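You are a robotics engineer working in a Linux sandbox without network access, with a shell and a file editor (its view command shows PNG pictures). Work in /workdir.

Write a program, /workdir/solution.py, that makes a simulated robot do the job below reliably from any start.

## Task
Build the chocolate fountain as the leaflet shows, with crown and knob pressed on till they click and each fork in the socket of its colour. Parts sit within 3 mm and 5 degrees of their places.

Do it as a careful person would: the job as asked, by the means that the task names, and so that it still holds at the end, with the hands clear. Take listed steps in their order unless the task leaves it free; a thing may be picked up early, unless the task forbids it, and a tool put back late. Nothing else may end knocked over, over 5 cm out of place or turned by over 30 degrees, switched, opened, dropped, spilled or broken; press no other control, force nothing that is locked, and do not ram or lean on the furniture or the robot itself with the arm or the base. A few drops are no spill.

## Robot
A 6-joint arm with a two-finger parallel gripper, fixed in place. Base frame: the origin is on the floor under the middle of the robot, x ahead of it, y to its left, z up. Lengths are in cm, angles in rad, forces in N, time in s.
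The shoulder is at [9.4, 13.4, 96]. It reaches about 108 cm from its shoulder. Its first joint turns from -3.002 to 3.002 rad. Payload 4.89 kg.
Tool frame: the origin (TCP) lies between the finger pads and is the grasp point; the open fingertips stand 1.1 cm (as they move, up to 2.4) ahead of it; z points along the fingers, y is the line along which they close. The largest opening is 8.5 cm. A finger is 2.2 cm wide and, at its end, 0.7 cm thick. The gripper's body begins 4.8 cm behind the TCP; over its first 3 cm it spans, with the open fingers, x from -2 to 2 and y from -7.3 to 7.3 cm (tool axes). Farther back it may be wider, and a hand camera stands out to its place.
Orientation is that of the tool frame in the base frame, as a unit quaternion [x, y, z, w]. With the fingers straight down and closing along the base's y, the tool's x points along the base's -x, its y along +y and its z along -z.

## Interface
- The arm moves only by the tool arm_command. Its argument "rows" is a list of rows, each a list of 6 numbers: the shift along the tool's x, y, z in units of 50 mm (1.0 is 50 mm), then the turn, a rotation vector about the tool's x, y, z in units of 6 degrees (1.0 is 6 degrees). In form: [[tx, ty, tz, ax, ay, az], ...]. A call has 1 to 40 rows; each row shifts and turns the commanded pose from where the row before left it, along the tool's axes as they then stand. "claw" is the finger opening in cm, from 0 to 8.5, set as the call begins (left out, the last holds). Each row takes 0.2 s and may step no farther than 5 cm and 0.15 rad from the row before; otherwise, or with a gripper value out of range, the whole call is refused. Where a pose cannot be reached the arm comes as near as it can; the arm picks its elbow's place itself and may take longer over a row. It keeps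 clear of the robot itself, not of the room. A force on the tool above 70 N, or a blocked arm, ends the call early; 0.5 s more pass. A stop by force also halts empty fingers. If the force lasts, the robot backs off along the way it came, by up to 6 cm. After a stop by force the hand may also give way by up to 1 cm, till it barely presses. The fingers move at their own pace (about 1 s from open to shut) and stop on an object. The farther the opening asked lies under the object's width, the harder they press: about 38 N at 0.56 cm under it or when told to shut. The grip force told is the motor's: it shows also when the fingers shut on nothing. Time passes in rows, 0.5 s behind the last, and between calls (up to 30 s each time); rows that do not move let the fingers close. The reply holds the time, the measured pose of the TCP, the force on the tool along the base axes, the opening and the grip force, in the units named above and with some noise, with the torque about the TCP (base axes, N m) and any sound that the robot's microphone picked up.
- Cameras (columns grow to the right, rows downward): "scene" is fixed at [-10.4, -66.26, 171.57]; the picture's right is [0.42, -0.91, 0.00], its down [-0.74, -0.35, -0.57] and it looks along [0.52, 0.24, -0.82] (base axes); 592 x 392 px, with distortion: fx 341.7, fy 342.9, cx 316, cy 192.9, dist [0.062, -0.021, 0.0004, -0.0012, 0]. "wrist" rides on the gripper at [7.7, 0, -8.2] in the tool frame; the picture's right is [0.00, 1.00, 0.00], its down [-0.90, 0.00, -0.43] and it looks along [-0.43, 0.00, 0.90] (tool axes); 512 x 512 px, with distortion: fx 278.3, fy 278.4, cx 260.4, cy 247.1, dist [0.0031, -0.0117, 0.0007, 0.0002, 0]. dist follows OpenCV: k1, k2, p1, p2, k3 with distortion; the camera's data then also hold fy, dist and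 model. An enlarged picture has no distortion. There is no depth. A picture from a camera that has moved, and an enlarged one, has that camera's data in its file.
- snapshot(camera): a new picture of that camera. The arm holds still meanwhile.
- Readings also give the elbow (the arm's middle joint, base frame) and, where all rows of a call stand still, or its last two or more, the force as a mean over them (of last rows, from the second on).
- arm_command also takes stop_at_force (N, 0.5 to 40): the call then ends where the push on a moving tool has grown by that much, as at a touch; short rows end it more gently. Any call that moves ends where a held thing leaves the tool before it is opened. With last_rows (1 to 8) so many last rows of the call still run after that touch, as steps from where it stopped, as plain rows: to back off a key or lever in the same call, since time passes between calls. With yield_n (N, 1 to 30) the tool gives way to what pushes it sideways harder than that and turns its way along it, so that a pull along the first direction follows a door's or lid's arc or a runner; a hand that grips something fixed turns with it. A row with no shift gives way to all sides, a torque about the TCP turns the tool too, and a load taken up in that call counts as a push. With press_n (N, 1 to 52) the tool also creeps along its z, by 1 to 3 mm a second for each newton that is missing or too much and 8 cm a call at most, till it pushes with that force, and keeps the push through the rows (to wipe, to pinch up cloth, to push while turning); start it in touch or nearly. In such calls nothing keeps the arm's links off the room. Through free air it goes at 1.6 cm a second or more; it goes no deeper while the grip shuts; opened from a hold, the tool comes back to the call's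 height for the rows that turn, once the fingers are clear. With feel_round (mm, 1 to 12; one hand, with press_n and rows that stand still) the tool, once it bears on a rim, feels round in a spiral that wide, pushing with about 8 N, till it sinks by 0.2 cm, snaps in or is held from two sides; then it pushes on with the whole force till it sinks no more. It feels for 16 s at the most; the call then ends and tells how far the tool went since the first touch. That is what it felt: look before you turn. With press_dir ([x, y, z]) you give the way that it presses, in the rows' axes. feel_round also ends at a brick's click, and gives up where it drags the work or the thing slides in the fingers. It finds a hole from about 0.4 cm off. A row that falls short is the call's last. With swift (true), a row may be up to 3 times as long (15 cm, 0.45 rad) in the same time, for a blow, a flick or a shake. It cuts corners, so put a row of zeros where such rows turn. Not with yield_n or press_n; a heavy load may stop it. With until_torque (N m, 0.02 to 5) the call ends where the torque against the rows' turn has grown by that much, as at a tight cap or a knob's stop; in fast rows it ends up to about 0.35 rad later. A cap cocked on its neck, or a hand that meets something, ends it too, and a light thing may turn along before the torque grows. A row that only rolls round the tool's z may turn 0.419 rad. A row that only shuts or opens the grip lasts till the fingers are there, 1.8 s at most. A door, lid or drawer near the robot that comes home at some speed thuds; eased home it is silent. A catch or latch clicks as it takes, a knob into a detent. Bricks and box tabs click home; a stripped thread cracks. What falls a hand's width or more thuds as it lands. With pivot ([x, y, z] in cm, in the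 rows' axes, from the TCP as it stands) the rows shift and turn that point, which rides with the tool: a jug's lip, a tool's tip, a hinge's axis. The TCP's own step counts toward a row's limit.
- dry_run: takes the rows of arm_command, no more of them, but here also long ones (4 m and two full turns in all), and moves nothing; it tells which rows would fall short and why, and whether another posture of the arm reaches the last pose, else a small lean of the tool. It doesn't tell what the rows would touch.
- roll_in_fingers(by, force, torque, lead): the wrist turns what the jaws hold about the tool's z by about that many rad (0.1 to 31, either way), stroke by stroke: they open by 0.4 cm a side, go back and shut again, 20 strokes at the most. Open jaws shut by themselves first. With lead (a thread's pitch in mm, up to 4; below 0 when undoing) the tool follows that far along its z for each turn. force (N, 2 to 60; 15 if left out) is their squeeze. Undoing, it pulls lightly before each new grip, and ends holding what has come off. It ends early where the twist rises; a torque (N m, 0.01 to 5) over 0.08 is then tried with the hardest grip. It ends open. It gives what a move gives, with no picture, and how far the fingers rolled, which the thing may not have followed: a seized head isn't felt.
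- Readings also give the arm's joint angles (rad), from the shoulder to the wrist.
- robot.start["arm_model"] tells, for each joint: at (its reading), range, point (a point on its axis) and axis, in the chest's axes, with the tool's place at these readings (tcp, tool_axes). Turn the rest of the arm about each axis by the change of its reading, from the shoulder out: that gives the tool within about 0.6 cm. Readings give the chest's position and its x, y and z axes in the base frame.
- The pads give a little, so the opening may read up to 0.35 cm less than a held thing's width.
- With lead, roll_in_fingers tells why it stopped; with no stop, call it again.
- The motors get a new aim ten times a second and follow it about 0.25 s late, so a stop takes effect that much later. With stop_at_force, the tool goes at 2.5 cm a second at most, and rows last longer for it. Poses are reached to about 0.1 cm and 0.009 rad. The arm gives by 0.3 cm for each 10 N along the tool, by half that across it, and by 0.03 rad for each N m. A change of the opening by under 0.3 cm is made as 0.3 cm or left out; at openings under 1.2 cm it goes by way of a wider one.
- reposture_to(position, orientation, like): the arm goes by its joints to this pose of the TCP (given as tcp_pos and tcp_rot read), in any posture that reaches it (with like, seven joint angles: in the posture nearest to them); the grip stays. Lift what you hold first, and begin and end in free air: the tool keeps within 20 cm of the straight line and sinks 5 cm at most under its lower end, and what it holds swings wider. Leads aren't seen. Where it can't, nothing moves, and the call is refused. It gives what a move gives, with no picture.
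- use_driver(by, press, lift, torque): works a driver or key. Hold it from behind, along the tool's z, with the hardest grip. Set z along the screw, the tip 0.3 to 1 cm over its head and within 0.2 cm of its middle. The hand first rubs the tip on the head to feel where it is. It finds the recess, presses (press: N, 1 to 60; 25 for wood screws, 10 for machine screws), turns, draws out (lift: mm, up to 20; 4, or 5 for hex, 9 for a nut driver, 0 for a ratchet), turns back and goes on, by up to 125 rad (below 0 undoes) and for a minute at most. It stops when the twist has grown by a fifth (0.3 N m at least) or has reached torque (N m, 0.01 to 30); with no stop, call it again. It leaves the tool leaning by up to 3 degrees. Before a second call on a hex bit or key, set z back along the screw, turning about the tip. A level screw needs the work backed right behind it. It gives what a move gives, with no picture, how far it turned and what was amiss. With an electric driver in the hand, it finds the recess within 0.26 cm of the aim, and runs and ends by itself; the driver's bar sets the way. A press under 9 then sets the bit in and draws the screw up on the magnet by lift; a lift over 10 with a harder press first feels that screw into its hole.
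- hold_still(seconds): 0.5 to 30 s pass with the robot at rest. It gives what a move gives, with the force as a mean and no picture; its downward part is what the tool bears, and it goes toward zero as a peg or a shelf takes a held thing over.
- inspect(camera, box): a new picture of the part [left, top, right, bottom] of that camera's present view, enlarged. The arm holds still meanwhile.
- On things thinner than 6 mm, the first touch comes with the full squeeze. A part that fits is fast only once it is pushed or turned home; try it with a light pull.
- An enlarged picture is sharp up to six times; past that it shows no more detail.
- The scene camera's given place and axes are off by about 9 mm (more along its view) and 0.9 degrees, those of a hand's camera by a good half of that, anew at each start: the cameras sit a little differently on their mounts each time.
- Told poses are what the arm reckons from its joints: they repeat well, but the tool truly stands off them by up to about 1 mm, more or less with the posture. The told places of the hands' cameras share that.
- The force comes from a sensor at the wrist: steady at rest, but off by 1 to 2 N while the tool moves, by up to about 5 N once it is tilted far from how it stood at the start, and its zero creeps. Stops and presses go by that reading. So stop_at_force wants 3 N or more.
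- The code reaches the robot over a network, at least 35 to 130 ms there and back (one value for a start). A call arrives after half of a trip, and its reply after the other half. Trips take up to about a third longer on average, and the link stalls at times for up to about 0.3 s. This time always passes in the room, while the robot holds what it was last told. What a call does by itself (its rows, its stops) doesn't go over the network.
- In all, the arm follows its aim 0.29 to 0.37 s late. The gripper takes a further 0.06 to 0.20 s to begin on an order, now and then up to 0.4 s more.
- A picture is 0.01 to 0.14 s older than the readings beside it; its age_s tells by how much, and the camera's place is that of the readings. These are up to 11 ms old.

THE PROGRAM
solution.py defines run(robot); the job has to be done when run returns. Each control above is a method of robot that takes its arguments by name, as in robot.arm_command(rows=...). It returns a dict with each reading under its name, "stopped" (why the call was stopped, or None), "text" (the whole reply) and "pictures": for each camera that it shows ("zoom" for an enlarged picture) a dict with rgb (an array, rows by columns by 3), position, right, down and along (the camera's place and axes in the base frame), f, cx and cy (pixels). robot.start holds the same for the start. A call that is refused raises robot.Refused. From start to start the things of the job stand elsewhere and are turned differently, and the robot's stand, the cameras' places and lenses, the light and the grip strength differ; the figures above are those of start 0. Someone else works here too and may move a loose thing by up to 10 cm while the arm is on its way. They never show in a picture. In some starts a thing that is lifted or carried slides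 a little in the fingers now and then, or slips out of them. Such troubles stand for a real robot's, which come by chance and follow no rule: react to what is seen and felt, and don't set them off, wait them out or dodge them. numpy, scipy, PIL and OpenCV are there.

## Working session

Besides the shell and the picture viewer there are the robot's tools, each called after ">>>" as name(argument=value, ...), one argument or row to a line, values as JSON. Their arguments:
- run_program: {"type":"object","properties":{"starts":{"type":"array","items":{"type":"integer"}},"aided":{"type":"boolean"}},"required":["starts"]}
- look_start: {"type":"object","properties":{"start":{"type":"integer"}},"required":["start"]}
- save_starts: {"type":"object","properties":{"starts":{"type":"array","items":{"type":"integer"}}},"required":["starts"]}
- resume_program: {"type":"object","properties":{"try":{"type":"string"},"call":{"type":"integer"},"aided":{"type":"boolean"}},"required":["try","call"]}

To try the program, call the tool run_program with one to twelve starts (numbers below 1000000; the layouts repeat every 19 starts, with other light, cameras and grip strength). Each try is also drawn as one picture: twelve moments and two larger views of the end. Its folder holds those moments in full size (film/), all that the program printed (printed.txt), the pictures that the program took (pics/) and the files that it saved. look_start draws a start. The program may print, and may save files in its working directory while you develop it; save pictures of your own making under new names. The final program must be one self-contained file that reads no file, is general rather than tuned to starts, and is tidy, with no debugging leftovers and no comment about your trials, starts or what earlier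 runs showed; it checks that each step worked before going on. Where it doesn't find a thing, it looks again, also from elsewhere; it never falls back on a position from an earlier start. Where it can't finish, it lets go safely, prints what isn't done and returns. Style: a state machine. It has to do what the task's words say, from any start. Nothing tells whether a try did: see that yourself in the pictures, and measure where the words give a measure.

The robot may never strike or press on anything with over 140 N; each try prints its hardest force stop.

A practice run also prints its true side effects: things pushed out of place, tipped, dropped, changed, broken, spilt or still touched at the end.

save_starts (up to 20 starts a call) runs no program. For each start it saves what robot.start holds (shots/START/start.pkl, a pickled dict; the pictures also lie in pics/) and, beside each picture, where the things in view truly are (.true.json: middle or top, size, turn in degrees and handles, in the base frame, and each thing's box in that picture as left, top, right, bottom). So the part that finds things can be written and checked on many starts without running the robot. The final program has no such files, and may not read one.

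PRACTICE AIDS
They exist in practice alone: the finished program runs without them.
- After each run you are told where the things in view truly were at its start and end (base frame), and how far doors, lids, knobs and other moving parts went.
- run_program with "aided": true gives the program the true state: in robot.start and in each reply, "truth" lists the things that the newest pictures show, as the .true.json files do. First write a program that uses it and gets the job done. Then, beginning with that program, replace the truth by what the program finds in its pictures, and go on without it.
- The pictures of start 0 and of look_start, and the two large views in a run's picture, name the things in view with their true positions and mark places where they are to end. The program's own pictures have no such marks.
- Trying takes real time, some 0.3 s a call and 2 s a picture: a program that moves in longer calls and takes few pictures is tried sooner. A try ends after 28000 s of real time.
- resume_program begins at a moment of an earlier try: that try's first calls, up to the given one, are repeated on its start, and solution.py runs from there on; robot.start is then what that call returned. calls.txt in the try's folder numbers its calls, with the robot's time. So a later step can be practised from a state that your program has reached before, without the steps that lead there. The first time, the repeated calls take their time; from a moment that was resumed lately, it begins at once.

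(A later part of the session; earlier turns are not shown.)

```bash
cd /workdir && cat src/f_plan.py
```

```text
# ---------------------------------------------------------------- what is where, and how to take it

class Scene:
    """What is known of the table. Loose parts have poses in the robot's frame, fitted ones in the base's."""

    def __init__(self):
        self.base = self.table = self.half_table = self.leaflet = self.auger_stand = self.fork_rest = None
        self.sockets, self.loose, self.fitted = {}, {}, {}
        self.mistaken = {}  # for a part, the spot that its next search leaves out

    def survey_furniture(self, pictures):
        view = TopView(pictures, *WORKPLACE)
        self.table, self.half_table = find_table(view, self.base)
        self.leaflet = find_leaflet(view, bearing(self.table[:3, 0]))

    def seat(self, part):
        spot = PIN if part is KNOB else self.sockets.get(part, (0, 0))
        return self.base @ pose((*spot, part.seat))

    def places(self, without=None):
        places = {**self.loose, **{part: self.base @ at for part, at in self.fitted.items()}}
        return {part: at for part, at in places.items() if part is not without}

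    def bodies(self, without=None):
        """Everything that may hide a part from the camera."""
        return [(BASE, self.base), *((part.shapes, at) for part, at in self.places(without).items())]

    def room(self, without=None):
        """Besides the things on it, the table has walls behind it and to its left, and a neighbour to its right."""
        drums = base_drums(self.base) + [drum for part, at in self.places(without).items() for drum in part.drums(at)]
        if self.auger_stand is not None:
            drums.append((*self.auger_stand[:2], AUGER_STAND.radius, TABLE + 2.4))
        depth, length = self.half_table
        beyond = [((depth + 101, 0, 0), (100, 300, 200)), ((0, length + 101, 0), (300, 100, 200)),
                  ((0, -length - 105, 0), (depth, 100, 18))]
        slabs = [(self.leaflet, LEAFLET_SIZE / 2), *((self.table @ pose(at), size) for at, size in beyond)]
        if self.fork_rest is not None and without not in FORKS:
            slabs.append((self.fork_rest, FORK_REST_SIZE / 2))
        return Room(drums, slabs)

    def top_view(self, pictures, middle, reach):
        corners = [LEAFLET_SIZE / 2 * (x, y, z) for x in (-1, 1) for y in (-1, 1) for z in (-1, 1)]
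        return TopView(pictures, middle, reach, apply(self.leaflet, corners))

    def vacant(self, spots, part):
        """Which of the spots are on the table, where no other part is known to be."""
        taken = [(*self.base[:2, 3], 1.5), *((*self.seat(other)[:2, 3], 1.5) for other in self.fitted)]
        taken += [drum[:3] for other, at in self.loose.items() if other is not part for drum in other.drums(at)]
        if self.auger_stand is not None and part is not AUGER:
            taken.append((*self.auger_stand[:2], AUGER_STAND.radius))
        if part in FORKS:
            taken.clear()
        if part in self.mistaken:
            taken.append((*self.mistaken[part][:2], 3.0))
        vacant = (np.abs(apply(inverse(self.table), spots)[..., :2]) < self.half_table + [5, 0]).all(-1)
        for x, y, radius in taken:
            vacant &= np.hypot(spots[..., 0] - x, spots[..., 1] - y) > radius
        return vacant

    def surface(self, spots):
        """The height over the table at which a fallen part would come to rest."""
        from_hub, from_middle = (np.linalg.norm((spots - apply(self.base, centre))[..., :2], axis=-1)
                                 for centre in ((0, 0, 0), BASE_MIDDLE))
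        return np.select([from_hub < 7.0, from_middle < 11.0], [HOUSING_TOP, PLATE_TOP], 0.0)

    def find(self, view, part, enough):
        """Searches the view for a loose part. If it is not seen as laid out with enough support, it may have fallen."""
        others = self.bodies(part)
        match = search(view, part, ways_laid_out(part), self.vacant(view.spots, part), others, fallen=False)
        if match.support < enough:
            base_view, fallen = self.top_view(view.pictures, apply(self.base, BASE_MIDDLE), 20), []
            for area, height in ((view, 0.0), (base_view, PLATE_TOP), (base_view, HOUSING_TOP)):
                allowed = self.vacant(area.spots, part) & (self.surface(area.spots) == height)
                fallen += [search(area, part, rests, allowed, others, fallen=True) for rests in ways_fallen(part, height)]
            best = max(fallen, key=lambda found: found.support)
            match = best if best.support > match.support + 0.05 else match
        self.mistaken.pop(part, None)
        return match

    def free_spot(self, part):
        """A roomy spot on the table near the part, in easy reach."""
        grid = np.meshgrid(*(span(half - 14, 3.0) for half in self.half_table), [0.0])
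        spots = apply(self.table, np.stack(grid, -1).reshape(-1, 3))
        gaps = self.room(part).gaps_beside(spots)
        detour = np.linalg.norm(spots - self.loose[part][:3, 3], axis=1)
        stretch = np.abs(np.linalg.norm(spots - SHOULDER, axis=1) - 78)
        return spots[np.argmax(np.minimum(gaps, 16) - 0.1 * detour - 0.2 * stretch)]

    def put(self, part, at):
        self.loose[part] = at
        if part is AUGER and slant(at) < 0.1:
            self.auger_stand = at[:3, 3]
        if self.fork_rest is None and all(other in self.loose for other in FORKS):
            middle = np.mean([other.middle(self.loose[other]) for other in FORKS], 0)
            self.fork_rest = upright((*middle[:2], TABLE + FORK_REST_SIZE[2] / 2), bearing(self.loose[FORKS[0]][:3, 2]))


def survey_poses(round_number):
    """An inner and an outer arc of poses high over the table; each round has its own."""
    shift = (0, 0.2, -0.2)[round_number % 3]
    inner = [(angle, 55, -0.17) for angle in (-0.26, -0.79, -1.31)]
    outer = [(angle, 79, 0.17) for angle in (-1.26, -0.79, -0.31)]
    return [pose(SHOULDER + radius * level(angle + shift / 2) + UP * 19, attitude(angle - 2 * shift, tilt))
            for angle, radius, tilt in inner + outer]


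def viewpoints(room, target, away, count):
    """Tool poses whose camera sees the target from that far away: from above, then from far apart sides."""
    eye, sight = np.array([7.7, 0, -8.2]), np.array([-math.sin(0.26), 0, math.cos(0.26)])
    for tilts in ((-0.26, 0.0, 0.3), (0.0, 0.3, 0.45, 0.6, 0.8)):
        rotations = [attitude(heading, tilt) for tilt in tilts for heading in HEADINGS[::2]]
        tools = np.array([pose(target - rotation @ (eye + away * sight), rotation) for rotation in rotations])
        costs = room.crowding(tools, OPEN)
        tools, costs = tools[costs < 6], costs[costs < 6]
        if len(tools) > 5:
            break
    if not len(tools):
        return []
    sights = tools[:, :3, :3] @ sight
    chosen = [np.argmin(sights[:, 2] + 0.01 * costs)]
    for _ in range(count - 1):
        apart = np.linalg.norm(sights[:, None] - sights[chosen], axis=2).min(1)
        chosen.append(np.argmax(apart - 0.03 * costs))
    tools = tools[sorted(set(chosen))]
    return list(tools[np.argsort(solve_arm(tools)[1][:, 5])])


def standing_grasps(part, at, tilt):
    """Tool poses all round a standing part. A tilted pad grips with its lower corner."""
    contact = np.array([0.85 * min(1.0, tilt / 0.35), -part.grip_radius, tip_reach(part.width)])
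    rotations = [attitude(heading, tilt) for heading in HEADINGS]
    frame = pose(at[:3, 3], towards(at[:3, 2]))
    return [frame @ pose(UP * part.grip - rotation @ contact, rotation) for rotation in rotations]


def lying_grasps(part, at, height, tilt, sense=1):
    """Tool poses across a lying part, the fingers tilted towards its foot (or, with sense -1, its top):
    upright or leaning to a side, with the camera before or behind them."""
    middle, way = apply(at, UP * height), level(bearing(-sense * at[:3, 2]))
    depth = min(1.0, middle[2] - TABLE - 0.2)
    back, ahead = min(depth * math.tan(tilt), 1.0), min(depth / math.tan(tilt), 2.2 / math.cos(tilt))
    over_foot = height - 0.3 - 2 * PAD_HALF_WIDTH * math.cos(tilt)
    rotation = attitude(bearing(way), tilt)
    corner = -UP * depth + way * min((back - ahead) / 2, over_foot)
    tool = pose(corner - rotation @ [PAD_HALF_WIDTH, 0, tip_reach(part.width_at(height))], rotation)
    return [spun(pose(middle, turn(way * lean)) @ tool, roll) for lean in (0, -0.25, 0.25) for roll in (0, math.pi)]


def distrust(grasps, failures):
    """A cost for each grasp that is like one that has failed."""
    costs = np.zeros(len(grasps))
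    for k, grasp in enumerate(grasps):
        for failed in failures:
            apart = distance(apply(grasp, UP * 2), apply(failed, UP * 2))
            costs[k] += 60 * math.exp(-apart ** 2 - (np.linalg.norm(turn_between(grasp, failed)) / 0.8) ** 2)
    return costs


def seat_turns(room, part, seat, held):
    """The seat turned all round, with the cost of fitting a part that is held like this, cheapest first.
    A part that isn't round should face as in the leaflet."""
    seats = [spun(seat, yaw) for yaw in HEADINGS]
    costs = room.crowding([shifted(at, UP * part.let_go) @ inverse(held) for at in seats],
                          opening_for(part.width), part.entry - part.let_go + 3)
    costs += 40 * (np.cos(part.symmetry * HEADINGS) < 0.999)
    return [(costs[k], seats[k]) for k in np.argsort(costs) if np.isfinite(costs[k])]


@dataclass
class Plan:
    cost: float
    held: np.ndarray  # the part's pose in the tool frame
    end: np.ndarray   # the pose in which it is to be let go
    lead_in: float    # how far over the grasp the fingertips are clear of the part
    width: float      # between the fingers
    fits: bool        # whether that pose is its seat


def fitting_plans(room, part, at, seat, failures):
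    """The ways to take a part that also let the hand fit it."""
    if lies(at) and part.holds:
        choices = [(lying_grasps(part, at, height, tilt), part.width_at(height),
                    60 * abs(tilt - 0.6) + np.repeat([0, 25, 25], 2) + 30 * (height != part.holds[0]))
                   for height in part.holds for tilt in np.arange(0.05, 1.2, 0.11)]
        lead_in, picks = part.radius + 1.9, slice(3)
    else:
        choices = [(standing_grasps(part, at, tilt), part.width, 170 * tilt) for tilt in (0, 0.26, 0.44, 0.61, 0.79)]
        lead_in, picks = part.height - part.grip + 0.8, slice(0, 18, 3)
    for grasps, width, awkwardness in choices:
        costs = room.crowding(grasps, opening_for(width), lead_in + 1) + awkwardness + distrust(grasps, failures)
        for k in np.argsort(costs)[picks]:
            if np.isfinite(costs[k]):
                held = inverse(grasps[k]) @ at
                for cost, turned in seat_turns(room, part, seat, held)[:6:2]:
                    yield Plan(costs[k] + cost, held, turned, lead_in, width, fits=True)


def set_down_plan(room, part, held, rotations, spot, cost, lead_in, width):
    """The plan that sets a part down on the spot in the handiest of these rotations."""
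    ends = [part.set_down(spot, rotation) for rotation in rotations]
    costs = room.crowding(ends @ inverse(held), opening_for(width), 6)
    return Plan(cost + costs.min(), held, ends[costs.argmin()], lead_in, width, fits=False)


def moving_plans(room, part, at, spot, failures):
    """The ways to take a part that lies awkwardly and to lay it down on that spot."""
    lead_in, rotations = part.radius + 1.9, [down[:3, :3] for down in lying(part, part.sides[0])]
    for height in part.holds:
        width = part.width_at(height)
        grasps = [grasp for sense in (1, -1) for tilt in (0.05, 0.3, 0.6, 0.9)
                  for grasp in lying_grasps(part, at, height, tilt, sense)]
        costs = room.crowding(grasps, opening_for(width), lead_in + 1) + distrust(grasps, failures)
        for k in np.argsort(costs)[:6]:
            yield set_down_plan(room, part, inverse(grasps[k]) @ at, rotations, spot, costs[k], lead_in, width)


def righting_plans(room, part, at, spot, failures):
    """The ways to take a part that is upside down and to tip it past its edge, just over that spot."""
    width, lead_in, spot = 2 * part.radius, part.height + 0.8, spot + UP * 1.5 * (part is not KNOB)
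    if width > OPEN - 0.8:
        return
    corner = np.array([-PAD_HALF_WIDTH, 0, tip_reach(width)])
    rotations = [attitude(heading, -0.9) for heading in HEADINGS]
    grasps = [pose(apply(at, UP * (part.height - 0.3)) - rotation @ corner, rotation) for rotation in rotations]
    costs = room.crowding(grasps, opening_for(width), lead_in + 1) + distrust(grasps, failures)
    for k in np.argsort(costs)[:9:3]:
        held = inverse(grasps[k]) @ at
        for tilt in np.arange(0.56, 1.4, 0.07):
            rotations = [attitude(heading, tilt) @ held[:3, :3] for heading in HEADINGS]
            yield set_down_plan(room, part, held, rotations, spot, costs[k] + 100 * (1.4 - tilt), lead_in, width)


def plans_for(scene, part, failures):
    """The ways to handle a loose part, best first."""
    room, at = scene.room(part), scene.loose[part]
    if upside_down(at):
        kinds = [righting_plans(room, part, at, scene.free_spot(part), failures)]
    else:
        kinds = [fitting_plans(room, part, at, scene.seat(part), failures)]
        if lies(at) and part.sides:
            kinds.append(moving_plans(room, part, at, scene.free_spot(part), failures))
    for plans in kinds:
        yield from sorted((plan for plan in plans if np.isfinite(plan.cost)), key=lambda plan: plan.cost)[:20]
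```

```bash
cd /workdir && cat src/a_head.py src/b_shapes.py src/b_things.py
```

```text
"""Builds the chocolate fountain in the order of its leaflet.

The hand's camera surveys the table and is calibrated on the fountain's base. Each part is then found by its
outline, taken, measured in the fingers, felt onto its seat and checked. A part that has been moved or has
slipped out of the fingers is looked for and taken again.

Lengths are in cm and angles in rad. A pose is a 4 x 4 matrix in the robot's base frame. A part's frame has
its origin in the middle of its foot and z along its axis.
"""
import math
from collections import Counter
from dataclasses import dataclass
from enum import Enum, auto
from functools import cached_property

import cv2
import numpy as np
from scipy.ndimage import maximum_filter, uniform_filter1d
from scipy.optimize import least_squares, linear_sum_assignment
from scipy.spatial import ConvexHull
from scipy.spatial.transform import Rotation

TABLE = 74.0
UP = np.array([0.0, 0.0, 1.0])
LYING = math.pi / 2


class Trouble(Exception):
    """A step did not work."""


# ---------------------------------------------------------------- poses

def pose(position=(0, 0, 0), rotation=np.eye(3)):
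    matrix = np.eye(4)
    matrix[:3, :3], matrix[:3, 3] = rotation, position
    return matrix


def turn(vector):
    return Rotation.from_rotvec(vector).as_matrix()


def turn_between(start, goal):
    """The rotation vector from one pose to another, in the axes of the first."""
    return Rotation.from_matrix(start[:3, :3].T @ goal[:3, :3]).as_rotvec()


def upright(position, yaw=0.0):
    return pose(position, turn(UP * yaw))


def spun(matrix, yaw):
    return matrix @ upright((0, 0, 0), yaw)


def shifted(matrix, offset):
    return pose(matrix[:3, 3] + offset, matrix[:3, :3])


def inverse(matrix):
    return pose(-matrix[:3, :3].T @ matrix[:3, 3], matrix[:3, :3].T)


def apply(matrix, points):
    return np.asarray(points) @ matrix[:3, :3].T + matrix[:3, 3]


def unit(vectors):
    return vectors / np.maximum(np.linalg.norm(vectors, axis=-1, keepdims=True), 1e-9)


def distance(first, second):
    return float(np.linalg.norm(np.subtract(first, second)))


def level(heading):
    return np.array([math.cos(heading), math.sin(heading), 0.0])


def bearing(vector):
    return math.atan2(vector[1], vector[0])


def slant(matrix):
    """The angle between a frame's z and the vertical."""
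    return math.acos(np.clip(matrix[2, 2], -1, 1))


def lies(matrix):
    return abs(matrix[2, 2]) < 0.55


def upside_down(matrix):
    return matrix[2, 2] <= -0.55


def towards(direction):
    """The least rotation that takes z to that direction."""
    return Rotation.align_vectors(direction, UP)[0].as_matrix()


def attitude(heading, tilt=0.0):
    """The tool's rotation: its camera looks towards heading, and its fingers swing that way by tilt."""
    return Rotation.from_euler("ZY", [heading, -tilt]).as_matrix() @ np.diag([-1.0, 1.0, -1.0])


def span(reach, step):
    count = round(reach / step)
    return np.arange(-count, count + 1) * step


HEADINGS = np.linspace(0, math.tau, 36, endpoint=False)


# ---------------------------------------------------------------- shapes

class Turned:
    """A turned body. Its section lists (radius, height), outwards along the foot and back over the top."""

    CELL = 0.04

    def __init__(self, *section, spot=(0.0, 0.0), rings=True):
        self.section, self.spot, self.rings = np.array(section, float), np.array([*spot, 0.0]), rings
        self.normals = unit((np.roll(self.section, -1, 0) - self.section)[:, ::-1] * [1, -1])
        self.radius, self.height = self.section.max(0)
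        self.middle, self.size = self.spot + UP * self.height / 2, math.hypot(self.radius, self.height / 2)
        self.solid = np.zeros((int(self.height / self.CELL) + 4, int(self.radius / self.CELL) + 4), np.uint8)
        cv2.fillPoly(self.solid, [np.round(self.section / self.CELL).astype(np.int32) + [0, 1]], 1)
        self.solid = cv2.erode(self.solid, np.ones((5, 5)))

    def contains(self, points):
        points = points - self.spot
        row = np.clip(points[..., 2] / self.CELL + 1.5, 0, self.solid.shape[0] - 1)
        column = np.minimum(np.hypot(points[..., 0], points[..., 1]) / self.CELL + 0.5, self.solid.shape[1] - 1)
        return self.solid[row.astype(int), column.astype(int)] > 0

    def edges(self, eye):
        """Points and directions of its creases and of its contour as seen from the eye."""
        eye, pieces = eye - self.spot, []
        for k, (radius, z) in enumerate(self.section):
            if radius == 0:
                continue
            out = circle(1, 0, int(min(72, 20 + 12 * radius)))
            ring = out * radius + UP * z
            normals = self.normals[[k - 1, k]]
            before, after = (((out * n[0] + UP * n[1]) * (eye - ring)).sum(1) > 0 for n in normals)
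            shown = (before | after) if normals[0] @ normals[1] < 0.75 else (before != after)
            pieces.append((ring[shown & self.rings], np.cross(UP, out)[shown & self.rings]))
            next_radius, next_z = self.section[(k + 1) % len(self.section)]
            across, upward = normals[1]
            if across > 0 and next_z - z > 0.3:
                cosine = (radius - upward * (eye[2] - z) / across) / max(math.hypot(eye[0], eye[1]), 1e-6)
                for sign in (-1, 1) if abs(cosine) < 1 else ():
                    side = level(bearing(eye) + sign * math.acos(cosine))
                    pieces.append(line(side * radius + UP * z, side * next_radius + UP * next_z))
        points, directions = map(np.vstack, zip(*pieces))
        return points + self.spot, directions


class Screw:
    """A screw's flight round the z axis. Its upper face crosses the x axis at the height phase."""

    def __init__(self, radius, bottom, top, pitch, thickness, phase):
        self.radius, self.bottom, self.top = radius, bottom, top
        self.pitch, self.thickness, self.phase = pitch, thickness, phase
        self.middle, self.size = UP * top / 2, math.hypot(radius, top / 2)

    def contains(self, points):
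        x, y, z = np.moveaxis(points, -1, 0)
        depth = (self.phase + np.arctan2(y, x) / math.tau * self.pitch - z) % self.pitch
        return (np.hypot(x, y) < self.radius - 0.04) & (depth < self.thickness) & (z > self.bottom) & (z < self.top)

    def edges(self, eye):
        z = np.arange(self.top, self.bottom, -self.pitch / 24)
        angles = (z - self.phase) / self.pitch * math.tau
        rim = np.stack([self.radius * np.cos(angles), self.radius * np.sin(angles), z], 1)
        return np.vstack([rim, rim - UP * self.thickness]), np.tile(unit(np.gradient(rim, axis=0)), (2, 1))


class Block:
    """A convex body with these corners."""

    def __init__(self, corners):
        self.corners, self.faces = corners, ConvexHull(corners).equations
        self.middle = corners.mean(0)
        self.size = np.linalg.norm(corners - self.middle, axis=1).max()

    def contains(self, points):
        return (points @ self.faces[:, :3].T + self.faces[:, 3] < 0).all(-1)


def circle(radius, z, count):
    angles = np.linspace(0, math.tau, count, endpoint=False)
    return np.stack([radius * np.cos(angles), radius * np.sin(angles), np.full(count, float(z))], 1)


def line(start, end, spacing=0.2):
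    count = math.ceil(np.linalg.norm(end - start) / spacing)
    return start + np.outer((np.arange(count) + 0.5) / count, end - start), np.tile(unit(end - start), (count, 1))


def hidden(points, eye, bodies):
    """Which of the points lie behind one of the bodies, given as (shapes, pose)."""
    result = np.zeros(len(points), bool)
    for shapes, at in bodies:
        starts = apply(inverse(at), points)
        ways = unit(eye - points) @ at[:3, :3]
        for shape in shapes:
            size, offset = shape.size, shape.middle - starts
            nearest = (offset * ways).sum(1)
            rays = np.flatnonzero(~result & ((offset ** 2).sum(1) - nearest ** 2 < size ** 2) & (nearest > -size))
            lengths = np.maximum(nearest[rays, None] + np.arange(-size, size, 0.12), 0)
            result[rays] = shape.contains(starts[rays, None] + lengths[..., None] * ways[rays, None]).any(1)
    return result


def outline(shapes, at, eye, others=()):
    """Points and directions of the edges that an eye sees on the shapes, in their own frame."""
    points, directions = map(np.vstack, zip(*(shape.edges(apply(inverse(at), eye)) for shape in shapes)))
    seen = ~hidden(apply(at, points), eye, [(shapes, at), *others])
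    return points[seen], directions[seen]


# ---------------------------------------------------------------- the fountain

# A colour is a tone (see tones) and its spread.
STEEL = (0.06, -0.12, 4.8), (0.09, 0.10, 1.0)
WHITE = (0.03, -0.10, 5.3), (0.07, 0.10, 0.45)
SHADED_WHITE = (0.05, -0.11, 5.1), (0.08, 0.10, 0.7)
BLACK = (0.05, -0.06, 3.8), (0.10, 0.12, 0.7)
GOLD = (0.28, -0.90, 4.3), (0.15, 0.28, 1.0)
COLOURS = {"blue": ((-0.28, 0.42, 4.6), (0.25, 0.3, 1.0)), "green": ((-0.42, -0.48, 4.5), (0.25, 0.2, 1.0)),
           "yellow": ((0.13, -1.05, 5.0), (0.12, 0.35, 0.6)), "red": ((0.92, -0.08, 4.5), (0.28, 0.2, 1.0))}

# The base's frame lies on the table under the hub, with x towards the knob's pin.
SOCKETS = [(6.4, 8.8), (10.0, 5.2), (10.0, -5.2), (6.4, -8.8)]
PIN = (10.6, 0.0)
PLATE_TOP, HOUSING_TOP = 2.0, 4.5
HOUSING = [Turned((0, 2.05), (6.95, 2.05), (6.95, 3.95), (6.8, 4.25), (6.5, 4.4), (5.8, 4.4), (5.8, 4.45), (0, 4.45)),
           Turned((0, 4.47), (1.26, 4.47), (1.26, 6.77), (1.06, 7.0), (0.57, 7.0), (0.42, 6.8), (0.42, 5.2), (0, 5.2))]
BASE = HOUSING + [Turned((0.45, 2), (0.93, 2), (0.93, 6.0), (0.61, 6.0), (0.45, 5.85), spot=spot) for spot in SOCKETS]
BASE_MIDDLE = (2.7, 0.0, 4.0)
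FORK_REST_SIZE = np.array([9.0, 16.0, 1.9])
AUGER_STAND = Turned((0.5, 0), (2.8, 0), (2.8, 1.8), (0.5, 1.8))


def base_drums(base):
    drums = [(BASE_MIDDLE[:2], 11.0, PLATE_TOP), ((0, 0), 7.0, HOUSING_TOP), ((0, 0), 1.25, 7.0), (PIN, 0.3, 3.0)]
    drums += [(spot, radius, top) for spot in SOCKETS for radius, top in ((2.7, PLATE_TOP), (0.95, 6.0))]
    return [(*apply(base, [*spot, 0])[:2], radius, TABLE + top) for spot, radius, top in drums]


@dataclass(eq=False)
class Part:
    """Heights are those in the part's own frame, except seat."""
    name: str
    shapes: list
    colour: tuple
    core: np.ndarray          # points inside it that show its colour when it stands
    bulk: list                # (radius, bottom, top)
    width: float              # between the fingers
    grip: float               # the height at which it is taken
    seat: float               # the height of its foot over the table in the finished fountain
    entry: float              # how far over its seat it begins to slide on
    grip_radius: float = 0.0  # for a part that is taken by its wall
    let_go: float = 0.0       # how far over its seat the hand has to let it slide on by itself
    press_width: float = 0.0  # for a part that clicks: the opening at which the fingertips bear on its top
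    symmetry: int = 0         # for a part that is not round: how often it repeats in a full turn
    sides: tuple = ()         # the slants at which it can lie on its side
    holds: tuple = ()         # the heights at which it can be taken when it lies, best first

    @property
    def height(self):
        return self.bulk[-1][2]

    @property
    def radius(self):
        return max(radius for radius, _, _ in self.bulk)

    @property
    def may_overturn(self):
        return self.height < 3

    @cached_property
    def balls(self):
        balls = []
        for radius, bottom, top in self.bulk:
            size = min(radius, (top - bottom) / 2)
            for z in np.linspace(bottom + size, top - size, math.ceil((top - bottom) / size) - 1):
                ring = circle(radius - size, z, 10) if radius > 1.3 * size else [UP * z]
                balls += [(*centre, size) for centre in ring]
        return np.array(balls)

    def width_at(self, height):
        return next(2 * radius for radius, _, top in self.bulk if height < top)

    def middle(self, at):
        return apply(at, UP * self.height / 2)

    def centred(self, middle, rotation):
        return pose(middle, rotation) @ pose(-UP * self.height / 2)

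    def set_down(self, spot, rotation):
        """Its pose with its middle over the spot and its lowest point at the spot's height."""
        at = self.centred(spot, rotation)
        return shifted(at, UP * (spot[2] - self.hull(at)[:, 2].min()))

    def coloured(self, at):
        """Points that show its colour. The flanks of a lying part mirror the table, so these keep to its axis."""
        return apply(at, np.outer(np.linspace(0.36, 0.96, 12) * self.height, UP) if lies(at) else self.core)

    def hull(self, at):
        return apply(at, np.vstack([circle(radius, z, 12) for radius, *ends in self.bulk for z in ends]))

    def drums(self, at):
        if slant(at) < 0.1:
            return [(*at[:2, 3], radius, at[2, 3] + top) for radius, _, top in self.bulk]
        return [(x, y, radius, z + radius) for x, y, z, radius in carry_balls(at[None], self.balls)[0]]


def tier(size, rim, bore, seat, let_go=0.0):
    collar = bore + 0.41
    shape = Turned((bore, 1.26), (rim - 0.5, 0), (rim, 0), (rim, 0.27), (collar, 1.5), (collar, 2.5), (bore, 2.5))
    return Part(f"{size} tier", [shape], STEEL, circle(rim - 0.8, 0.5, 16), [(rim, 0, 1.5), (collar, 1.5, 2.5)],
                width=2 * collar, grip=1.65, seat=seat, entry=17.75 - seat, let_go=let_go)


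def fork(colour):
    handle = Turned((0, 3.55), (0.65, 3.55), (0.65, 10.2), (0.58, 10.43), (0.42, 10.57), (0.2, 10.6), (0, 10.6))
    tines = Turned((0, 0), (0.36, 0), (0.36, 2.1), (0.13, 2.2), (0.13, 3.55), (0, 3.55), rings=False)
    return Part(f"{colour} fork", [handle, tines], COLOURS[colour], np.outer(np.arange(3.9, 10.4, 0.4), UP),
                [(0.4, 0, 3.5), (0.65, 3.5, 10.6)],
                width=1.3, grip=7.05, seat=2.4, entry=3.6, sides=(LYING,), holds=(7.05, 8.4, 5.7, 9.5))


KNOB = Part("knob",
            [Turned((0, 1.1), (0.39, 1.1), (0.39, 0.08), (0.47, 0), (1.19, 0), (1.19, 1.58), (1.13, 1.72), (1.0, 1.78),
                    (0, 1.8))],
            BLACK, circle(0.7, 1.0, 10), [(1.2, 0, 1.8)],
            width=2.4, grip=0.5, seat=2.0, entry=1.0, press_width=0.6, sides=(LYING,), holds=(0.9,))
BASIN = Part("basin",
             [Turned((1.32, 0), (6.1, 0), (7.95, 1.65), (8.0, 3.37), (7.65, 3.37), (7.6, 1.68), (6.0, 0.28), (1.32, 0.28))],
             STEEL, circle(4.0, 0.2, 16), [(8.0, 0, 3.4)], width=0.4, grip=1.85, seat=4.5, entry=2.5, grip_radius=7.82)
AUGER = Part("auger",
             [Turned((0, 0), (0.37, 0), (0.37, 1.8), (0.9, 1.8), (0.9, 2.05), (0.44, 2.05), (0.44, 12.65), (0.3, 12.8),
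                     (0, 12.8)), Screw(1.11, 2.3, 12.5, 1.645, 0.25, 12.05)],
             SHADED_WHITE, np.outer([3.9, 7.4, 10.4, 12.4], UP), [(0.4, 0, 1.8), (1.1, 1.8, 12.8)],
             width=2.2, grip=7.5, seat=5.2, entry=1.8, symmetry=1, sides=(LYING,), holds=(7.5, 10.0, 5.0))
COLUMN = Part("column",
              [Turned((1.32, 0), (2.38, 0), (2.38, 4.55), (2.13, 4.8), (2.13, 7.8), (1.88, 8.03), (1.88, 10.89),
                      (1.62, 11.1), (1.62, 14.15), (1.32, 14.15))],
              STEEL, circle(1.47, 14.0, 10), [(2.38, 0, 4.7), (2.13, 4.7, 7.9), (1.88, 7.9, 11.0), (1.62, 11.0, 14.2)],
              width=3.75, grip=8.5, seat=4.8, entry=13.2, symmetry=3, sides=(LYING + 0.08,), holds=(9.5, 6.3, 12.6, 2.3))
CROWN = Part("crown",
             [Turned((1.7, 0), (2.05, 0), (2.05, 0.7), (2.6, 1.3), (2.6, 2.2), (2.3, 2.2), (2.19, 1.43), (1.34, 1.1),
                     (1.34, 0.75), (1.7, 0.75))],
             GOLD, circle(2.1, 1.2, 12), [(2.6, 0, 2.2)],
             width=5.2, grip=1.0, seat=18.2, entry=0.8, press_width=4.1, sides=(LYING, LYING - 0.4), holds=(1.1,))
TIERS = [tier("large", 5.86, 2.19, 8.55, let_go=2.25), tier("medium", 4.77, 1.94, 11.75), tier("small", 3.73, 1.69, 14.75)]
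FORKS = [fork(colour) for colour in COLOURS]
LEAFLET_ORDER = [KNOB, BASIN, AUGER, COLUMN, *TIERS, CROWN, *FORKS]
# A small part's outline can be mistaken for a piece of a large one's, so the large ones are searched first.
SEARCH_ORDER = [BASIN, *TIERS, AUGER, COLUMN, CROWN, *FORKS, KNOB]
```

```bash
cd /workdir && cat src/c_arm.py src/dbg.py work/rig.py
```

```text
# ---------------------------------------------------------------- the arm

SHOULDER = np.array([6.0, 0.0, 96.0])
UPPER_ARM, FOREARM, SIDE_STEP, WRIST_STEP, TOOL_LENGTH = 42.5, 39.2, 13.4, 10.0, 24.2
JOINT_LOW = np.array([-1.87, -1.6, 0.25, -1.1, 0.3, -2.98])  # the first joint is limited by the robot's mast
JOINT_HIGH = np.array([2.9, 1.9, 2.7, 4.7, 2.85, 2.98])
OPEN = 8.5
PAD_HALF_WIDTH = 1.1


def azimuth(position):
    return bearing(position - SHOULDER)


def tip_reach(opening):
    """How far the fingertips stand ahead of the TCP."""
    return math.sqrt(5.7 ** 2 - (opening / 2 - 0.6) ** 2) - 3.23


def opening_for(width):
    return min(width + 1.5, OPEN)


def hand_balls(opening):
    """The hand as balls (x, y, z, radius) in the tool frame."""
    tip, half = tip_reach(opening), opening / 2
    balls = [(0, 0, -9.7, 3.8), (0, 0, -13, 3.9), (0, 0, -17, 3.9), (0, 0, -21, 4.5), (0, 0, -24.2, 5.2),
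             (0, 0, -27, 4.6), (0, 0, -6.9, 2.1), (8.3, 0, -9.4, 2.3), (5, 0, -10.6, 1.2), (-4.0, 0, -8.4, 2.4)]
    for side in (-1, 1):
        balls += [(x, side * (half + 0.38), tip - back, 0.4) for x in (-0.7, 0.7) for back in (0.4, 1.2, 2.0)]
        balls += [(0, side * (half + 0.9), tip - 3.0, 1.1), (0, side * (half + 1.3), tip - 4.4, 1.4),
                  (0, side * (half / 2 + 2.9), tip / 2 - 4.9, 1.5), (0, side * (4.2 + half / 3), -6.0, 1.6),
                  (0, side * 2.2, -6.9, 2.1)]
    return np.array(balls, float)


def solve_arm(tools):
    """For a stack of tool poses: the room left to the joints' ends (below 0: out of reach), the joints'
    angles, and the arm's links as balls."""
    tools = np.asarray(tools)
    z_axis = tools[:, :3, 2]
    wrist = tools[:, :3, 3] - TOOL_LENGTH * z_axis - SHOULDER
    spread = np.maximum(np.hypot(wrist[:, 0], wrist[:, 1]), SIDE_STEP + 0.1)
    pan = np.arctan2(wrist[:, 1], wrist[:, 0]) - np.arcsin(SIDE_STEP / spread)
    out = np.stack([np.cos(pan), np.sin(pan), 0 * pan], 1)
    side = np.cross(UP, out)
    step = unit(np.cross(z_axis, side))
    bend = wrist - WRIST_STEP * step - SIDE_STEP * side
    far, high = (bend * out).sum(1), bend[:, 2]
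    cosine = (far ** 2 + high ** 2 - UPPER_ARM ** 2 - FOREARM ** 2) / (2 * UPPER_ARM * FOREARM)
    elbow = np.arccos(np.clip(cosine, -1, 1))
    lift = np.arctan2(far, high) - np.arctan2(FOREARM * np.sin(elbow), UPPER_ARM + FOREARM * np.cos(elbow))
    pitch = lift + elbow + np.arctan2(step[:, 2], (step * out).sum(1))
    swing = np.arccos(np.clip((z_axis * side).sum(1), -1, 1))
    roll = np.arctan2((step * tools[:, :3, 1]).sum(1), -(step * tools[:, :3, 0]).sum(1))
    joints = np.stack([pan, lift, elbow, pitch, swing, roll], 1)
    room = np.minimum(joints - JOINT_LOW, JOINT_HIGH - joints).min(1) - np.maximum(cosine - 1, 0)
    elbow_at = UPPER_ARM * (np.sin(lift)[:, None] * out + np.cos(lift)[:, None] * UP)
    centres = [bend + offset * side for offset in (-2.5, 3, 8, 13.4)] + [wrist - 5 * step, wrist - 13 * step]
    centres += [bend + share * (elbow_at - bend) for share in (0.17, 0.34, 0.5, 0.7)]
    radii = np.broadcast_to(np.array([5.2] * 4 + [4.6] * 6)[:, None], (len(tools), 10, 1))
    return room, joints, np.concatenate([np.stack(centres, 1) + SHOULDER, radii], 2)


def tool_at(joints):
    pan, lift, elbow, pitch, swing, roll = joints
    out, side = level(pan), level(pan + math.pi / 2)
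    upper, fore, step = (math.sin(angle) * out + math.cos(angle) * UP
                         for angle in (lift, lift + elbow, math.pi / 2 + lift + elbow - pitch))
    z_axis = math.cos(swing) * side + math.sin(swing) * np.cross(side, step)
    y_axis = math.sin(roll) * step + math.cos(roll) * np.cross(step, z_axis)
    position = SHOULDER + UPPER_ARM * upper + FOREARM * fore + WRIST_STEP * step + SIDE_STEP * side
    return pose(position + TOOL_LENGTH * z_axis, np.column_stack([np.cross(y_axis, z_axis), y_axis, z_axis]))


def carry_balls(tools, balls):
    centres = np.einsum("nij,kj->nki", tools[:, :3, :3], balls[:, :3]) + tools[:, None, :3, 3]
    return np.concatenate([centres, np.broadcast_to(balls[:, 3:], (len(tools), len(balls), 1))], 2)


def strides(start, goal, stride):
    return max(distance(start[:3, 3], goal[:3, 3]) / stride, np.linalg.norm(turn_between(start, goal)) / 0.135)


def straight(start, goal, stride):
    """Poses along the straight line to the goal."""
    shares = np.linspace(0, 1, max(1, math.ceil(strides(start, goal, stride))) + 1)[1:]
    way, twist = goal[:3, 3] - start[:3, 3], turn_between(start, goal)
    return [pose(start[:3, 3] + share * way, start[:3, :3] @ turn(share * twist)) for share in shares]


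def swung(start, goal, stride):
    """Poses on the way to the goal, with all joints turning evenly."""
    first, last = solve_arm([start, goal])[1]
    rough = [tool_at(joints) for joints in np.linspace(first, last, 9)]
    count = max(1, math.ceil(8 * max(strides(a, b, stride) for a, b in zip(rough, rough[1:]))))
    return [tool_at(joints) for joints in np.linspace(first, last, count + 1)[1:]]


class Room:
    """What the arm has to keep clear of: the table, upright drums (x, y, radius, top) and slabs (pose, half size)."""

    STAND = (SHOULDER[0], SHOULDER[1], 17.0, 104.0)
    WIDE_BERTH = 2.5

    def __init__(self, drums, slabs):
        self.drums, self.slabs = np.array([self.STAND, *drums], float), slabs

    def gaps_beside(self, points):
        """The gap between each point and the nearest drum or slab."""
        drums = self.drums
        aside = np.hypot(points[..., :1] - drums[:, 0], points[..., 1:2] - drums[:, 1]) - drums[:, 2]
        above = points[..., 2:] - drums[:, 3]
        gap = np.hypot(np.maximum(aside, 0), np.maximum(above, 0)) + np.minimum(np.maximum(aside, above), 0)
        gap = gap.min(-1)
        for frame, half_size in self.slabs:
            beyond = np.abs(apply(inverse(frame), points)) - half_size
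            gap = np.minimum(gap, np.linalg.norm(np.maximum(beyond, 0), axis=-1))
        return gap

    def gaps(self, balls):
        """The gap between each ball and whatever is nearest to it. The fingers' small balls may near the table."""
        over_table = balls[..., 2] - TABLE + np.where(balls[..., 3] < 0.5, 2.0, 0.0)
        return np.minimum(self.gaps_beside(balls[..., :3]), over_table) - balls[..., 3]

    def arm_gaps(self, tools, balls):
        """For each tool pose the gaps of the arm's links and of the balls that the tool carries."""
        return np.hstack([self.gaps(solve_arm(tools)[2]) - 1.0, self.gaps(carry_balls(np.asarray(tools), balls))])

    def crowding(self, tools, opening, rise=0.0):
        """A cost for working at each pose and that much above it; infinite where the arm can't."""
        room, joints, _ = solve_arm(tools)
        cost = 0.5 * np.abs(joints[:, 5]) + 10 * np.maximum(0.3 - room, 0)
        for height in {0.0, rise / 2, rise}:
            raised = [shifted(tool, UP * height) for tool in tools]
            gaps = self.arm_gaps(raised, hand_balls(opening))
            possible = (gaps.min(1) > 0.1) & (solve_arm(raised)[0] > 0.03)
            cost += np.where(possible, (np.maximum(3 - gaps, 0) ** 3).sum(1) / 4, np.inf)
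        return cost

    def route(self, start, goal, balls):
        """The lowest way up, across and down that keeps well clear of everything, or None."""
        end_gaps = np.maximum(self.arm_gaps([start, goal], balls).min(1), -0.5) - 0.1
        best, least_lack = None, self.WIDE_BERTH - 0.6
        for rise in (0, 3, 6, 10, 15, 21, 28):
            for draw_in in (0, 6, 14):
                corners = [shifted(end, -draw_in * level(azimuth(end[:3, 3]))) for end in (start, goal)]
                for corner in corners:
                    corner[2, 3] = max(start[2, 3], goal[2, 3]) + rise
                if solve_arm(corners)[0].min() < -0.05:
                    continue
                path = straight(start, corners[0], 3) + swung(*corners, 3.5) + straight(corners[1], goal, 3)
                room, joints, _ = solve_arm([start, *path])
                if room.min() < -0.05 or np.abs(np.diff(joints, axis=0)).max() > 0.8:
                    continue
                away = np.linalg.norm(np.array(path)[:, None, :3, 3] - [start[:3, 3], goal[:3, 3]], axis=2)
                wanted = np.minimum((end_gaps + 0.25 * away).min(1), self.WIDE_BERTH)
                gaps = self.arm_gaps(path, balls).min(1)
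                if (gaps >= wanted).all():
                    return path
                if (gaps >= np.minimum(wanted, 0.5)).all() and (wanted - gaps).max() < least_lack:
                    best, least_lack = path, (wanted - gaps).max()
        return best

    def low_route(self, start, goal, balls):
        """A route that keeps to the start's height till something is in the way, so that a load can't fall far."""
        way = swung(start, pose((*goal[:2, 3], start[2, 3]), goal[:3, :3]), 3.5)
        clear = (self.arm_gaps(way, balls).min(1) > self.WIDE_BERTH) & (solve_arm(way)[0] > 0)
        low = way[:max(np.append(clear, False).argmin() - 2, 0)]
        onwards = self.route([start, *low][-1], goal, balls)
        return low + onwards if onwards else self.route(start, goal, balls)


class Arm:
    """Moves the tool. The robot's rows count from the commanded pose, so that pose is tracked here."""

    def __init__(self, robot):
        self.robot, self.sounds = robot, []
        self.read(robot.start)
        self.aim = self.tool.copy()
        self.opening = self.width

    def read(self, reply):
        self.tool = pose(reply["tcp_pos"], Rotation.from_quat(reply["tcp_rot"]).as_matrix())
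        self.width, self.stopped = reply["width"], reply["stopped"] or ""
        self.sounds += [sound.strip() for sound in (reply.get("heard") or "").split(",") if sound]

    def rows_to(self, path):
        return [[*(apply(inverse(a), b[:3, 3]) / 5).tolist(), *(turn_between(a, b) / math.radians(6)).tolist()]
                for a, b in zip([self.aim, *path], path)]

    def reaches(self, path):
        """Asks the robot itself whether it can run through these poses."""
        sparse = path[::-math.ceil(len(path) / 40)][::-1]
        try:
            return "would fall short" not in self.robot.dry_run(rows=self.rows_to(sparse))
        except self.robot.Refused:
            return False

    def follow(self, path, **options):
        """Runs through the poses; returns whether the arm got to the last one unhindered."""
        for first in range(0, len(path), 40):
            piece = path[first:first + 40]
            self.read(self.robot.arm_command(rows=self.rows_to(piece), **options))
            self.aim = piece[-1].copy()
            if self.stopped:
                self.aim = self.tool.copy()
                if "left the tool" in self.stopped:
                    raise Trouble("it slipped out of the fingers")
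                return False
        return True

    def travel(self, path):
        """A move through free air, where the commanded pose ends within the motors' rounding of the measured one."""
        if path is None:
            raise Trouble("there is no clear way for the arm")
        if not self.follow([*path, path[-1]]):
            raise Trouble(f"the arm was stopped on its way ({self.stopped})")
        offset = np.clip(self.aim[:3, 3] - self.tool[:3, 3], -0.06, 0.06)
        twist = np.clip(turn_between(self.tool, self.aim), -0.006, 0.006)
        self.aim = pose(self.tool[:3, 3] + offset, self.tool[:3, :3] @ turn(twist))

    def rise(self, height, stride=1.5):
        self.travel(straight(self.aim, shifted(self.aim, UP * height), stride))

    def settle(self, goal):
        """Moves to a goal nearby and takes out what is left of the error."""
        for _ in range(3):
            self.travel(straight(self.aim, goal, 1.5))
            if np.abs(self.tool[:3, 3] - goal[:3, 3]).max() < 0.08:
                return
        if distance(self.tool[:3, 3], goal[:3, 3]) > 0.3:
            raise Trouble("the arm does not reach its aim")

    def feel(self, goal, force, stride):
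        """Moves towards the goal till it meets that force; returns whether it met it."""
        return not self.follow(straight(self.aim, goal, stride), stop_at_force=force)

    def feel_round(self):
        """Presses lightly downwards and circles till the held part sinks."""
        self.follow([self.aim] * 3, press_n=6, feel_round=4, press_dir=(-UP @ self.tool[:3, :3]).tolist())
        self.aim = self.tool.copy()

    def set_fingers(self, opening):
        self.opening = opening
        self.follow([self.aim] * 2, claw=float(opening))

    def wait(self, seconds):
        self.read(self.robot.hold_still(seconds=seconds))

# ---------------------------------------------------------------- development only
import pickle as _pickle, time as _time, traceback as _tb, builtins as _b
class _Spy:
    def __init__(s,robot):
        s._r=robot; s.start=robot.start; s.Refused=robot.Refused; s.log=[]; s.n=0; s.truth={t['name']:t for t in robot.start.get('truth',[])}; s.t=0; s.tag=''
    def __getattr__(s,name):
        def call(**k):
            s.n+=1; rep=getattr(s._r,name)(**k)
            s.truth.update({t['name']:t for t in rep.get('truth',[])}); s.t=rep.get('t',s.t)
            s.log.append(dict(n=s.n,call=name,tag=s.tag,args={a:b for a,b in k.items() if a!='rows'},rows=len(k.get('rows',[])),**{a:b for a,b in rep.items() if a not in('pictures',)}))
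            if rep.get('stopped') and name!='dry_run': note('    stop',rep['stopped'][:60],np.array(rep['tcp_pos']),np.array(rep['wrist_force']),rep['width'],rep.get('heard',''))
            elif rep.get('heard'): note('    heard',rep['heard'])
            if 'would fall short' in rep: note('    dry',rep['would fall short'][:120])
            return rep
        return call
_file=open('log.txt','w',buffering=1); _states=[]
def note(*a):
    _b.print(f'[{_spy.n} {_spy.t:.0f}s]',*[np.round(x,2).tolist() if isinstance(x,np.ndarray) else round(float(x),2) if isinstance(x,float) else x for x in a],file=_file)
def print(*a):
    note('!!',*a); _b.print(f'[{_spy.n}]',*a)
def _true(part):
    return next((t for n,t in _spy.truth.items() if n.replace('fountain ','').replace('dipping ','').replace('speed ','')==part.name),None)
def _err(part,at):
    t=_true(part)
    return '' if t is None or at is None else f"err {np.round(part.middle(at)-t['centre'],2).tolist()} tilt {t['tilt']}"
def _wrap_state(name):
    f=getattr(Job,name)
    def g(s):
        _spy.tag=name+' '+(s.part.name if s.part else ''); note(_spy.tag.upper(),'cpu',round(_time.process_time()))
        _states.append(dict(n=_spy.n,state=name,part=s.part and s.part.name,mount=s.camera.mount,base=s.scene.base,held=s.held,loose={p.name:a for p,a in s.scene.loose.items()},fitted=[p.name for p in s.scene.fitted],table=s.scene.table,half=s.scene.half_table,leaflet=s.scene.leaflet,stand=s.scene.auger_stand,rest=s.scene.fork_rest,aim=s.arm.aim,sockets={p.name:a for p,a in s.scene.sockets.items()}))
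        return f(s)
    setattr(Job,name,g)
for _s in State:
    if _s is not State.DONE: _wrap_state(_s.name.lower())
def _wrap(owner,name,say):
    f=owner[name] if isinstance(owner,dict) else getattr(owner,name)
    def g(*a,**k):
        r=f(*a,**k); say(r,*a,**k); return r
    owner.__setitem__(name,g) if isinstance(owner,dict) else setattr(owner,name,g)
def _m(label,part,m): note('  ',label,part.name,m.support,m.points,*((part.middle(m.at),round(math.degrees(slant(m.at)),1)) if m.at is not None else ()),_err(part,m.at))
_wrap(globals(),'fit_held',lambda r,p,part,e,*a,**k:(_m('held',part,r),note('     moved',part.middle(r.at)-part.middle(e))))
_wrap(globals(),'fit_resting',lambda r,ps,part,*a,**k:_m('look',part,r) if _spy.tag.split()[0] in('approach','grasp') else None)
_wrap(globals(),'search',lambda r,v,part,*a,**k:_m('search'+' fallen'*k['fallen'],part,r))
_wrap(Job,'fit_seated',lambda r,s,ps,part:(_m('seated',part,r),note('     off',part.middle(r.at)-part.middle(s.scene.seat(part)))))
_wrap(globals(),'fit_any_way',lambda r,ps,part,*a:_m('examined',part,r))
_wrap(globals(),'fit_stuck',lambda r,ps,part,*a:_m('stuck',part,r))
_wrap(Job,'make_plan',lambda r,s:note('   plan',s.plan.fits,s.plan.cost,'tilt',round(math.degrees(math.pi-slant(s.grasp_pose()))),'roll',solve_arm([s.grasp_pose(),s.plan.end@inverse(s.plan.held)])[1][:,5],'spin',round(math.degrees(turn_between(s.scene.base,s.plan.end)[2]))))
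_wrap(Job,'lower',lambda r,s,goal:note('   lowered',r,s.arm.tool[:3,3]-goal[:3,3],s.arm.width))
_wrap(Scene,'survey_furniture',lambda r,s,p:note('   table',s.table[:2,3],s.half_table,s.leaflet[:3,3],'base',s.base[:2,3],math.degrees(bearing(s.base[:3,0]))))
_wrap(globals(),'sight_base',lambda r,*a:note('   base',r.support,r.points))
_wrap(Job,'set_down',lambda r,s:note('   let go at slant',math.degrees(slant(s.plan.end))))
DROP=[]
#DROP#
_rng=np.random.default_rng(); _travel=Arm.travel; _carry=Job.carry
def _dropping_carry(s):
    todo=[d for d in DROP if d[0]==s.part.name]
    if not todo: return _carry(s)
    DROP.remove(todo[0]); _,height,tilt=todo[0]; arm=s.arm
    s.lift_clear(height)
    mid=s.part.middle(arm.aim@s.held)
    az=azimuth(mid)
    for t,ax in [(tilt*k,ax) for k in (1,-1,.5,0) for ax in (arm.aim[:3,1],level(az+1.57),level(az+.8),level(az+2.4),level(az))]:
        goal=pose(mid)@pose(rotation=turn(ax*t))@pose(-mid)@arm.aim
        path=straight(arm.aim,goal,3)
        if solve_arm(path)[0].min()>0 and s.room().arm_gaps(path,hand_balls(arm.width)).min()>0.5 and arm.reaches(path): break
    arm.travel(path); arm.set_fingers(min(8.5,arm.width+2)); arm.wait(0.5); arm.rise(8); arm.set_fingers(0); arm.rise(-3)
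    note('   test drop',height,t)
    raise Trouble('TEST DROP')
Job.carry=_dropping_carry
_run=run
def run(robot):
    global _spy
    _spy=_Spy(robot)
    try: _run(_spy)
    except BaseException:
        _tb.print_exc(file=_file); raise
    finally:
        _pickle.dump(_spy.log,open('log.pkl','wb')); _pickle.dump(_states,open('states.pkl','wb')); note('cpu',_time.process_time())
"""offline access to runs of the state machine"""
import pickle,glob,os,json,cv2,numpy as np,types,sys,math
from scipy.spatial.transform import Rotation
S=types.ModuleType('S'); sys.modules['S']=S
exec(compile(''.join(open(f'/workdir/src/{n}.py').read() for n in 'a_head b_shapes b_things c_arm d_vision e_search f_plan g_job'.split()),'S','exec'),S.__dict__)
def pic(f):
    d=json.load(open(f[:-4]+'.json')); d['rgb']=cv2.imread(f)[...,::-1].copy(); return d
def tool(r): return S.pose(r['tcp_pos'],Rotation.from_quat(r['tcp_rot']).as_matrix())
class Run:
    def __init__(s,run):
        run=s.dir=run if '/' in run else 'runs/'+run
        s.L=pickle.load(open(f'{run}/log.pkl','rb')); s.states=pickle.load(open(f'{run}/states.pkl','rb'))
        fs=sorted((f for f in glob.glob(f'{run}/pics/*.png') if not os.path.basename(f).startswith('000')),key=lambda f:int(os.path.basename(f).split('_')[0]))
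        s.shots=[];last=None;truth={}
        for l in s.L:
            if 'tcp_pos' in l: last=l
            truth={**truth,**{t['name']:t for t in l.get('truth',[])}}
            if l['call'] in('snapshot','inspect'): s.shots.append(dict(tag=l['tag'],n=l['n'],reading=last,truth=truth,args=l['args']))
        assert len(s.shots)==len(fs),(len(s.shots),len(fs))
        for o,f in zip(s.shots,fs): o['file']=f
        s.camera=types.SimpleNamespace(mount=s.states[-1]['mount'])
    def told(s): s.camera.mount=s.states[0]['mount']
    def picture(s,o):
        if isinstance(o,int): o=next(x for x in s.shots if x['n']==o)
        return S.Picture(s.camera,pic(o['file']),tool(o['reading']),o['reading']['width'])
    def tagged(s,tag): return [o for o in s.shots if o['tag'].startswith(tag)]
    def state(s,n): return [x for x in s.states if x['n']<=n][-1]
    def scene(s,n):
        st=s.state(n); sc=S.Scene(); P={p.name:p for p in S.LEAFLET_ORDER}
        sc.base,sc.table,sc.half_table,sc.leaflet,sc.auger_stand=st['base'],st['table'],st['half'],st['leaflet'],st['stand']
        sc.fork_rest=st.get('rest')
        sc.sockets={P[k]:v for k,v in st['sockets'].items()}; sc.loose={P[k]:v for k,v in st['loose'].items()}
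        sc.fitted={P[k]:S.inverse(sc.base)@sc.seat(P[k]) for k in st['fitted']}
        return sc
PART={p.name:p for p in S.LEAFLET_ORDER}
def draw(p,shapes,at,others=(),im=None,col=(255,0,255)):
    im=p.rgb.copy() if im is None else im
    pts,_=p.outline(shapes,at,others)
    for u,v in p.project(S.apply(at,pts)): cv2.circle(im,(int(round(u)),int(round(v))),1,col,-1)
    return im
def save(ims,out='/tmp/t.png',cols=4,size=400):
    o=[]
    for im in ims:
        h,w=im.shape[:2]; k=size/max(h,w); c=np.zeros((size,size,3),np.uint8); r=cv2.resize(im,(int(w*k),int(h*k)),interpolation=cv2.INTER_AREA); c[:r.shape[0],:r.shape[1]]=r if r.ndim==3 else r[...,None]; o.append(c)
    cols=min(cols,len(o))
    while len(o)%cols: o.append(o[0]*0)
    cv2.imwrite(out,np.vstack([np.hstack(o[i:i+cols]) for i in range(0,len(o),cols)])[...,::-1])
def untone(t):
    g=t[...,2]-(t[...,0]+t[...,1])/3
    return np.clip(np.exp(np.dstack([g+t[...,0],g,g+t[...,1]]))-8,0,255).astype(np.uint8)
```

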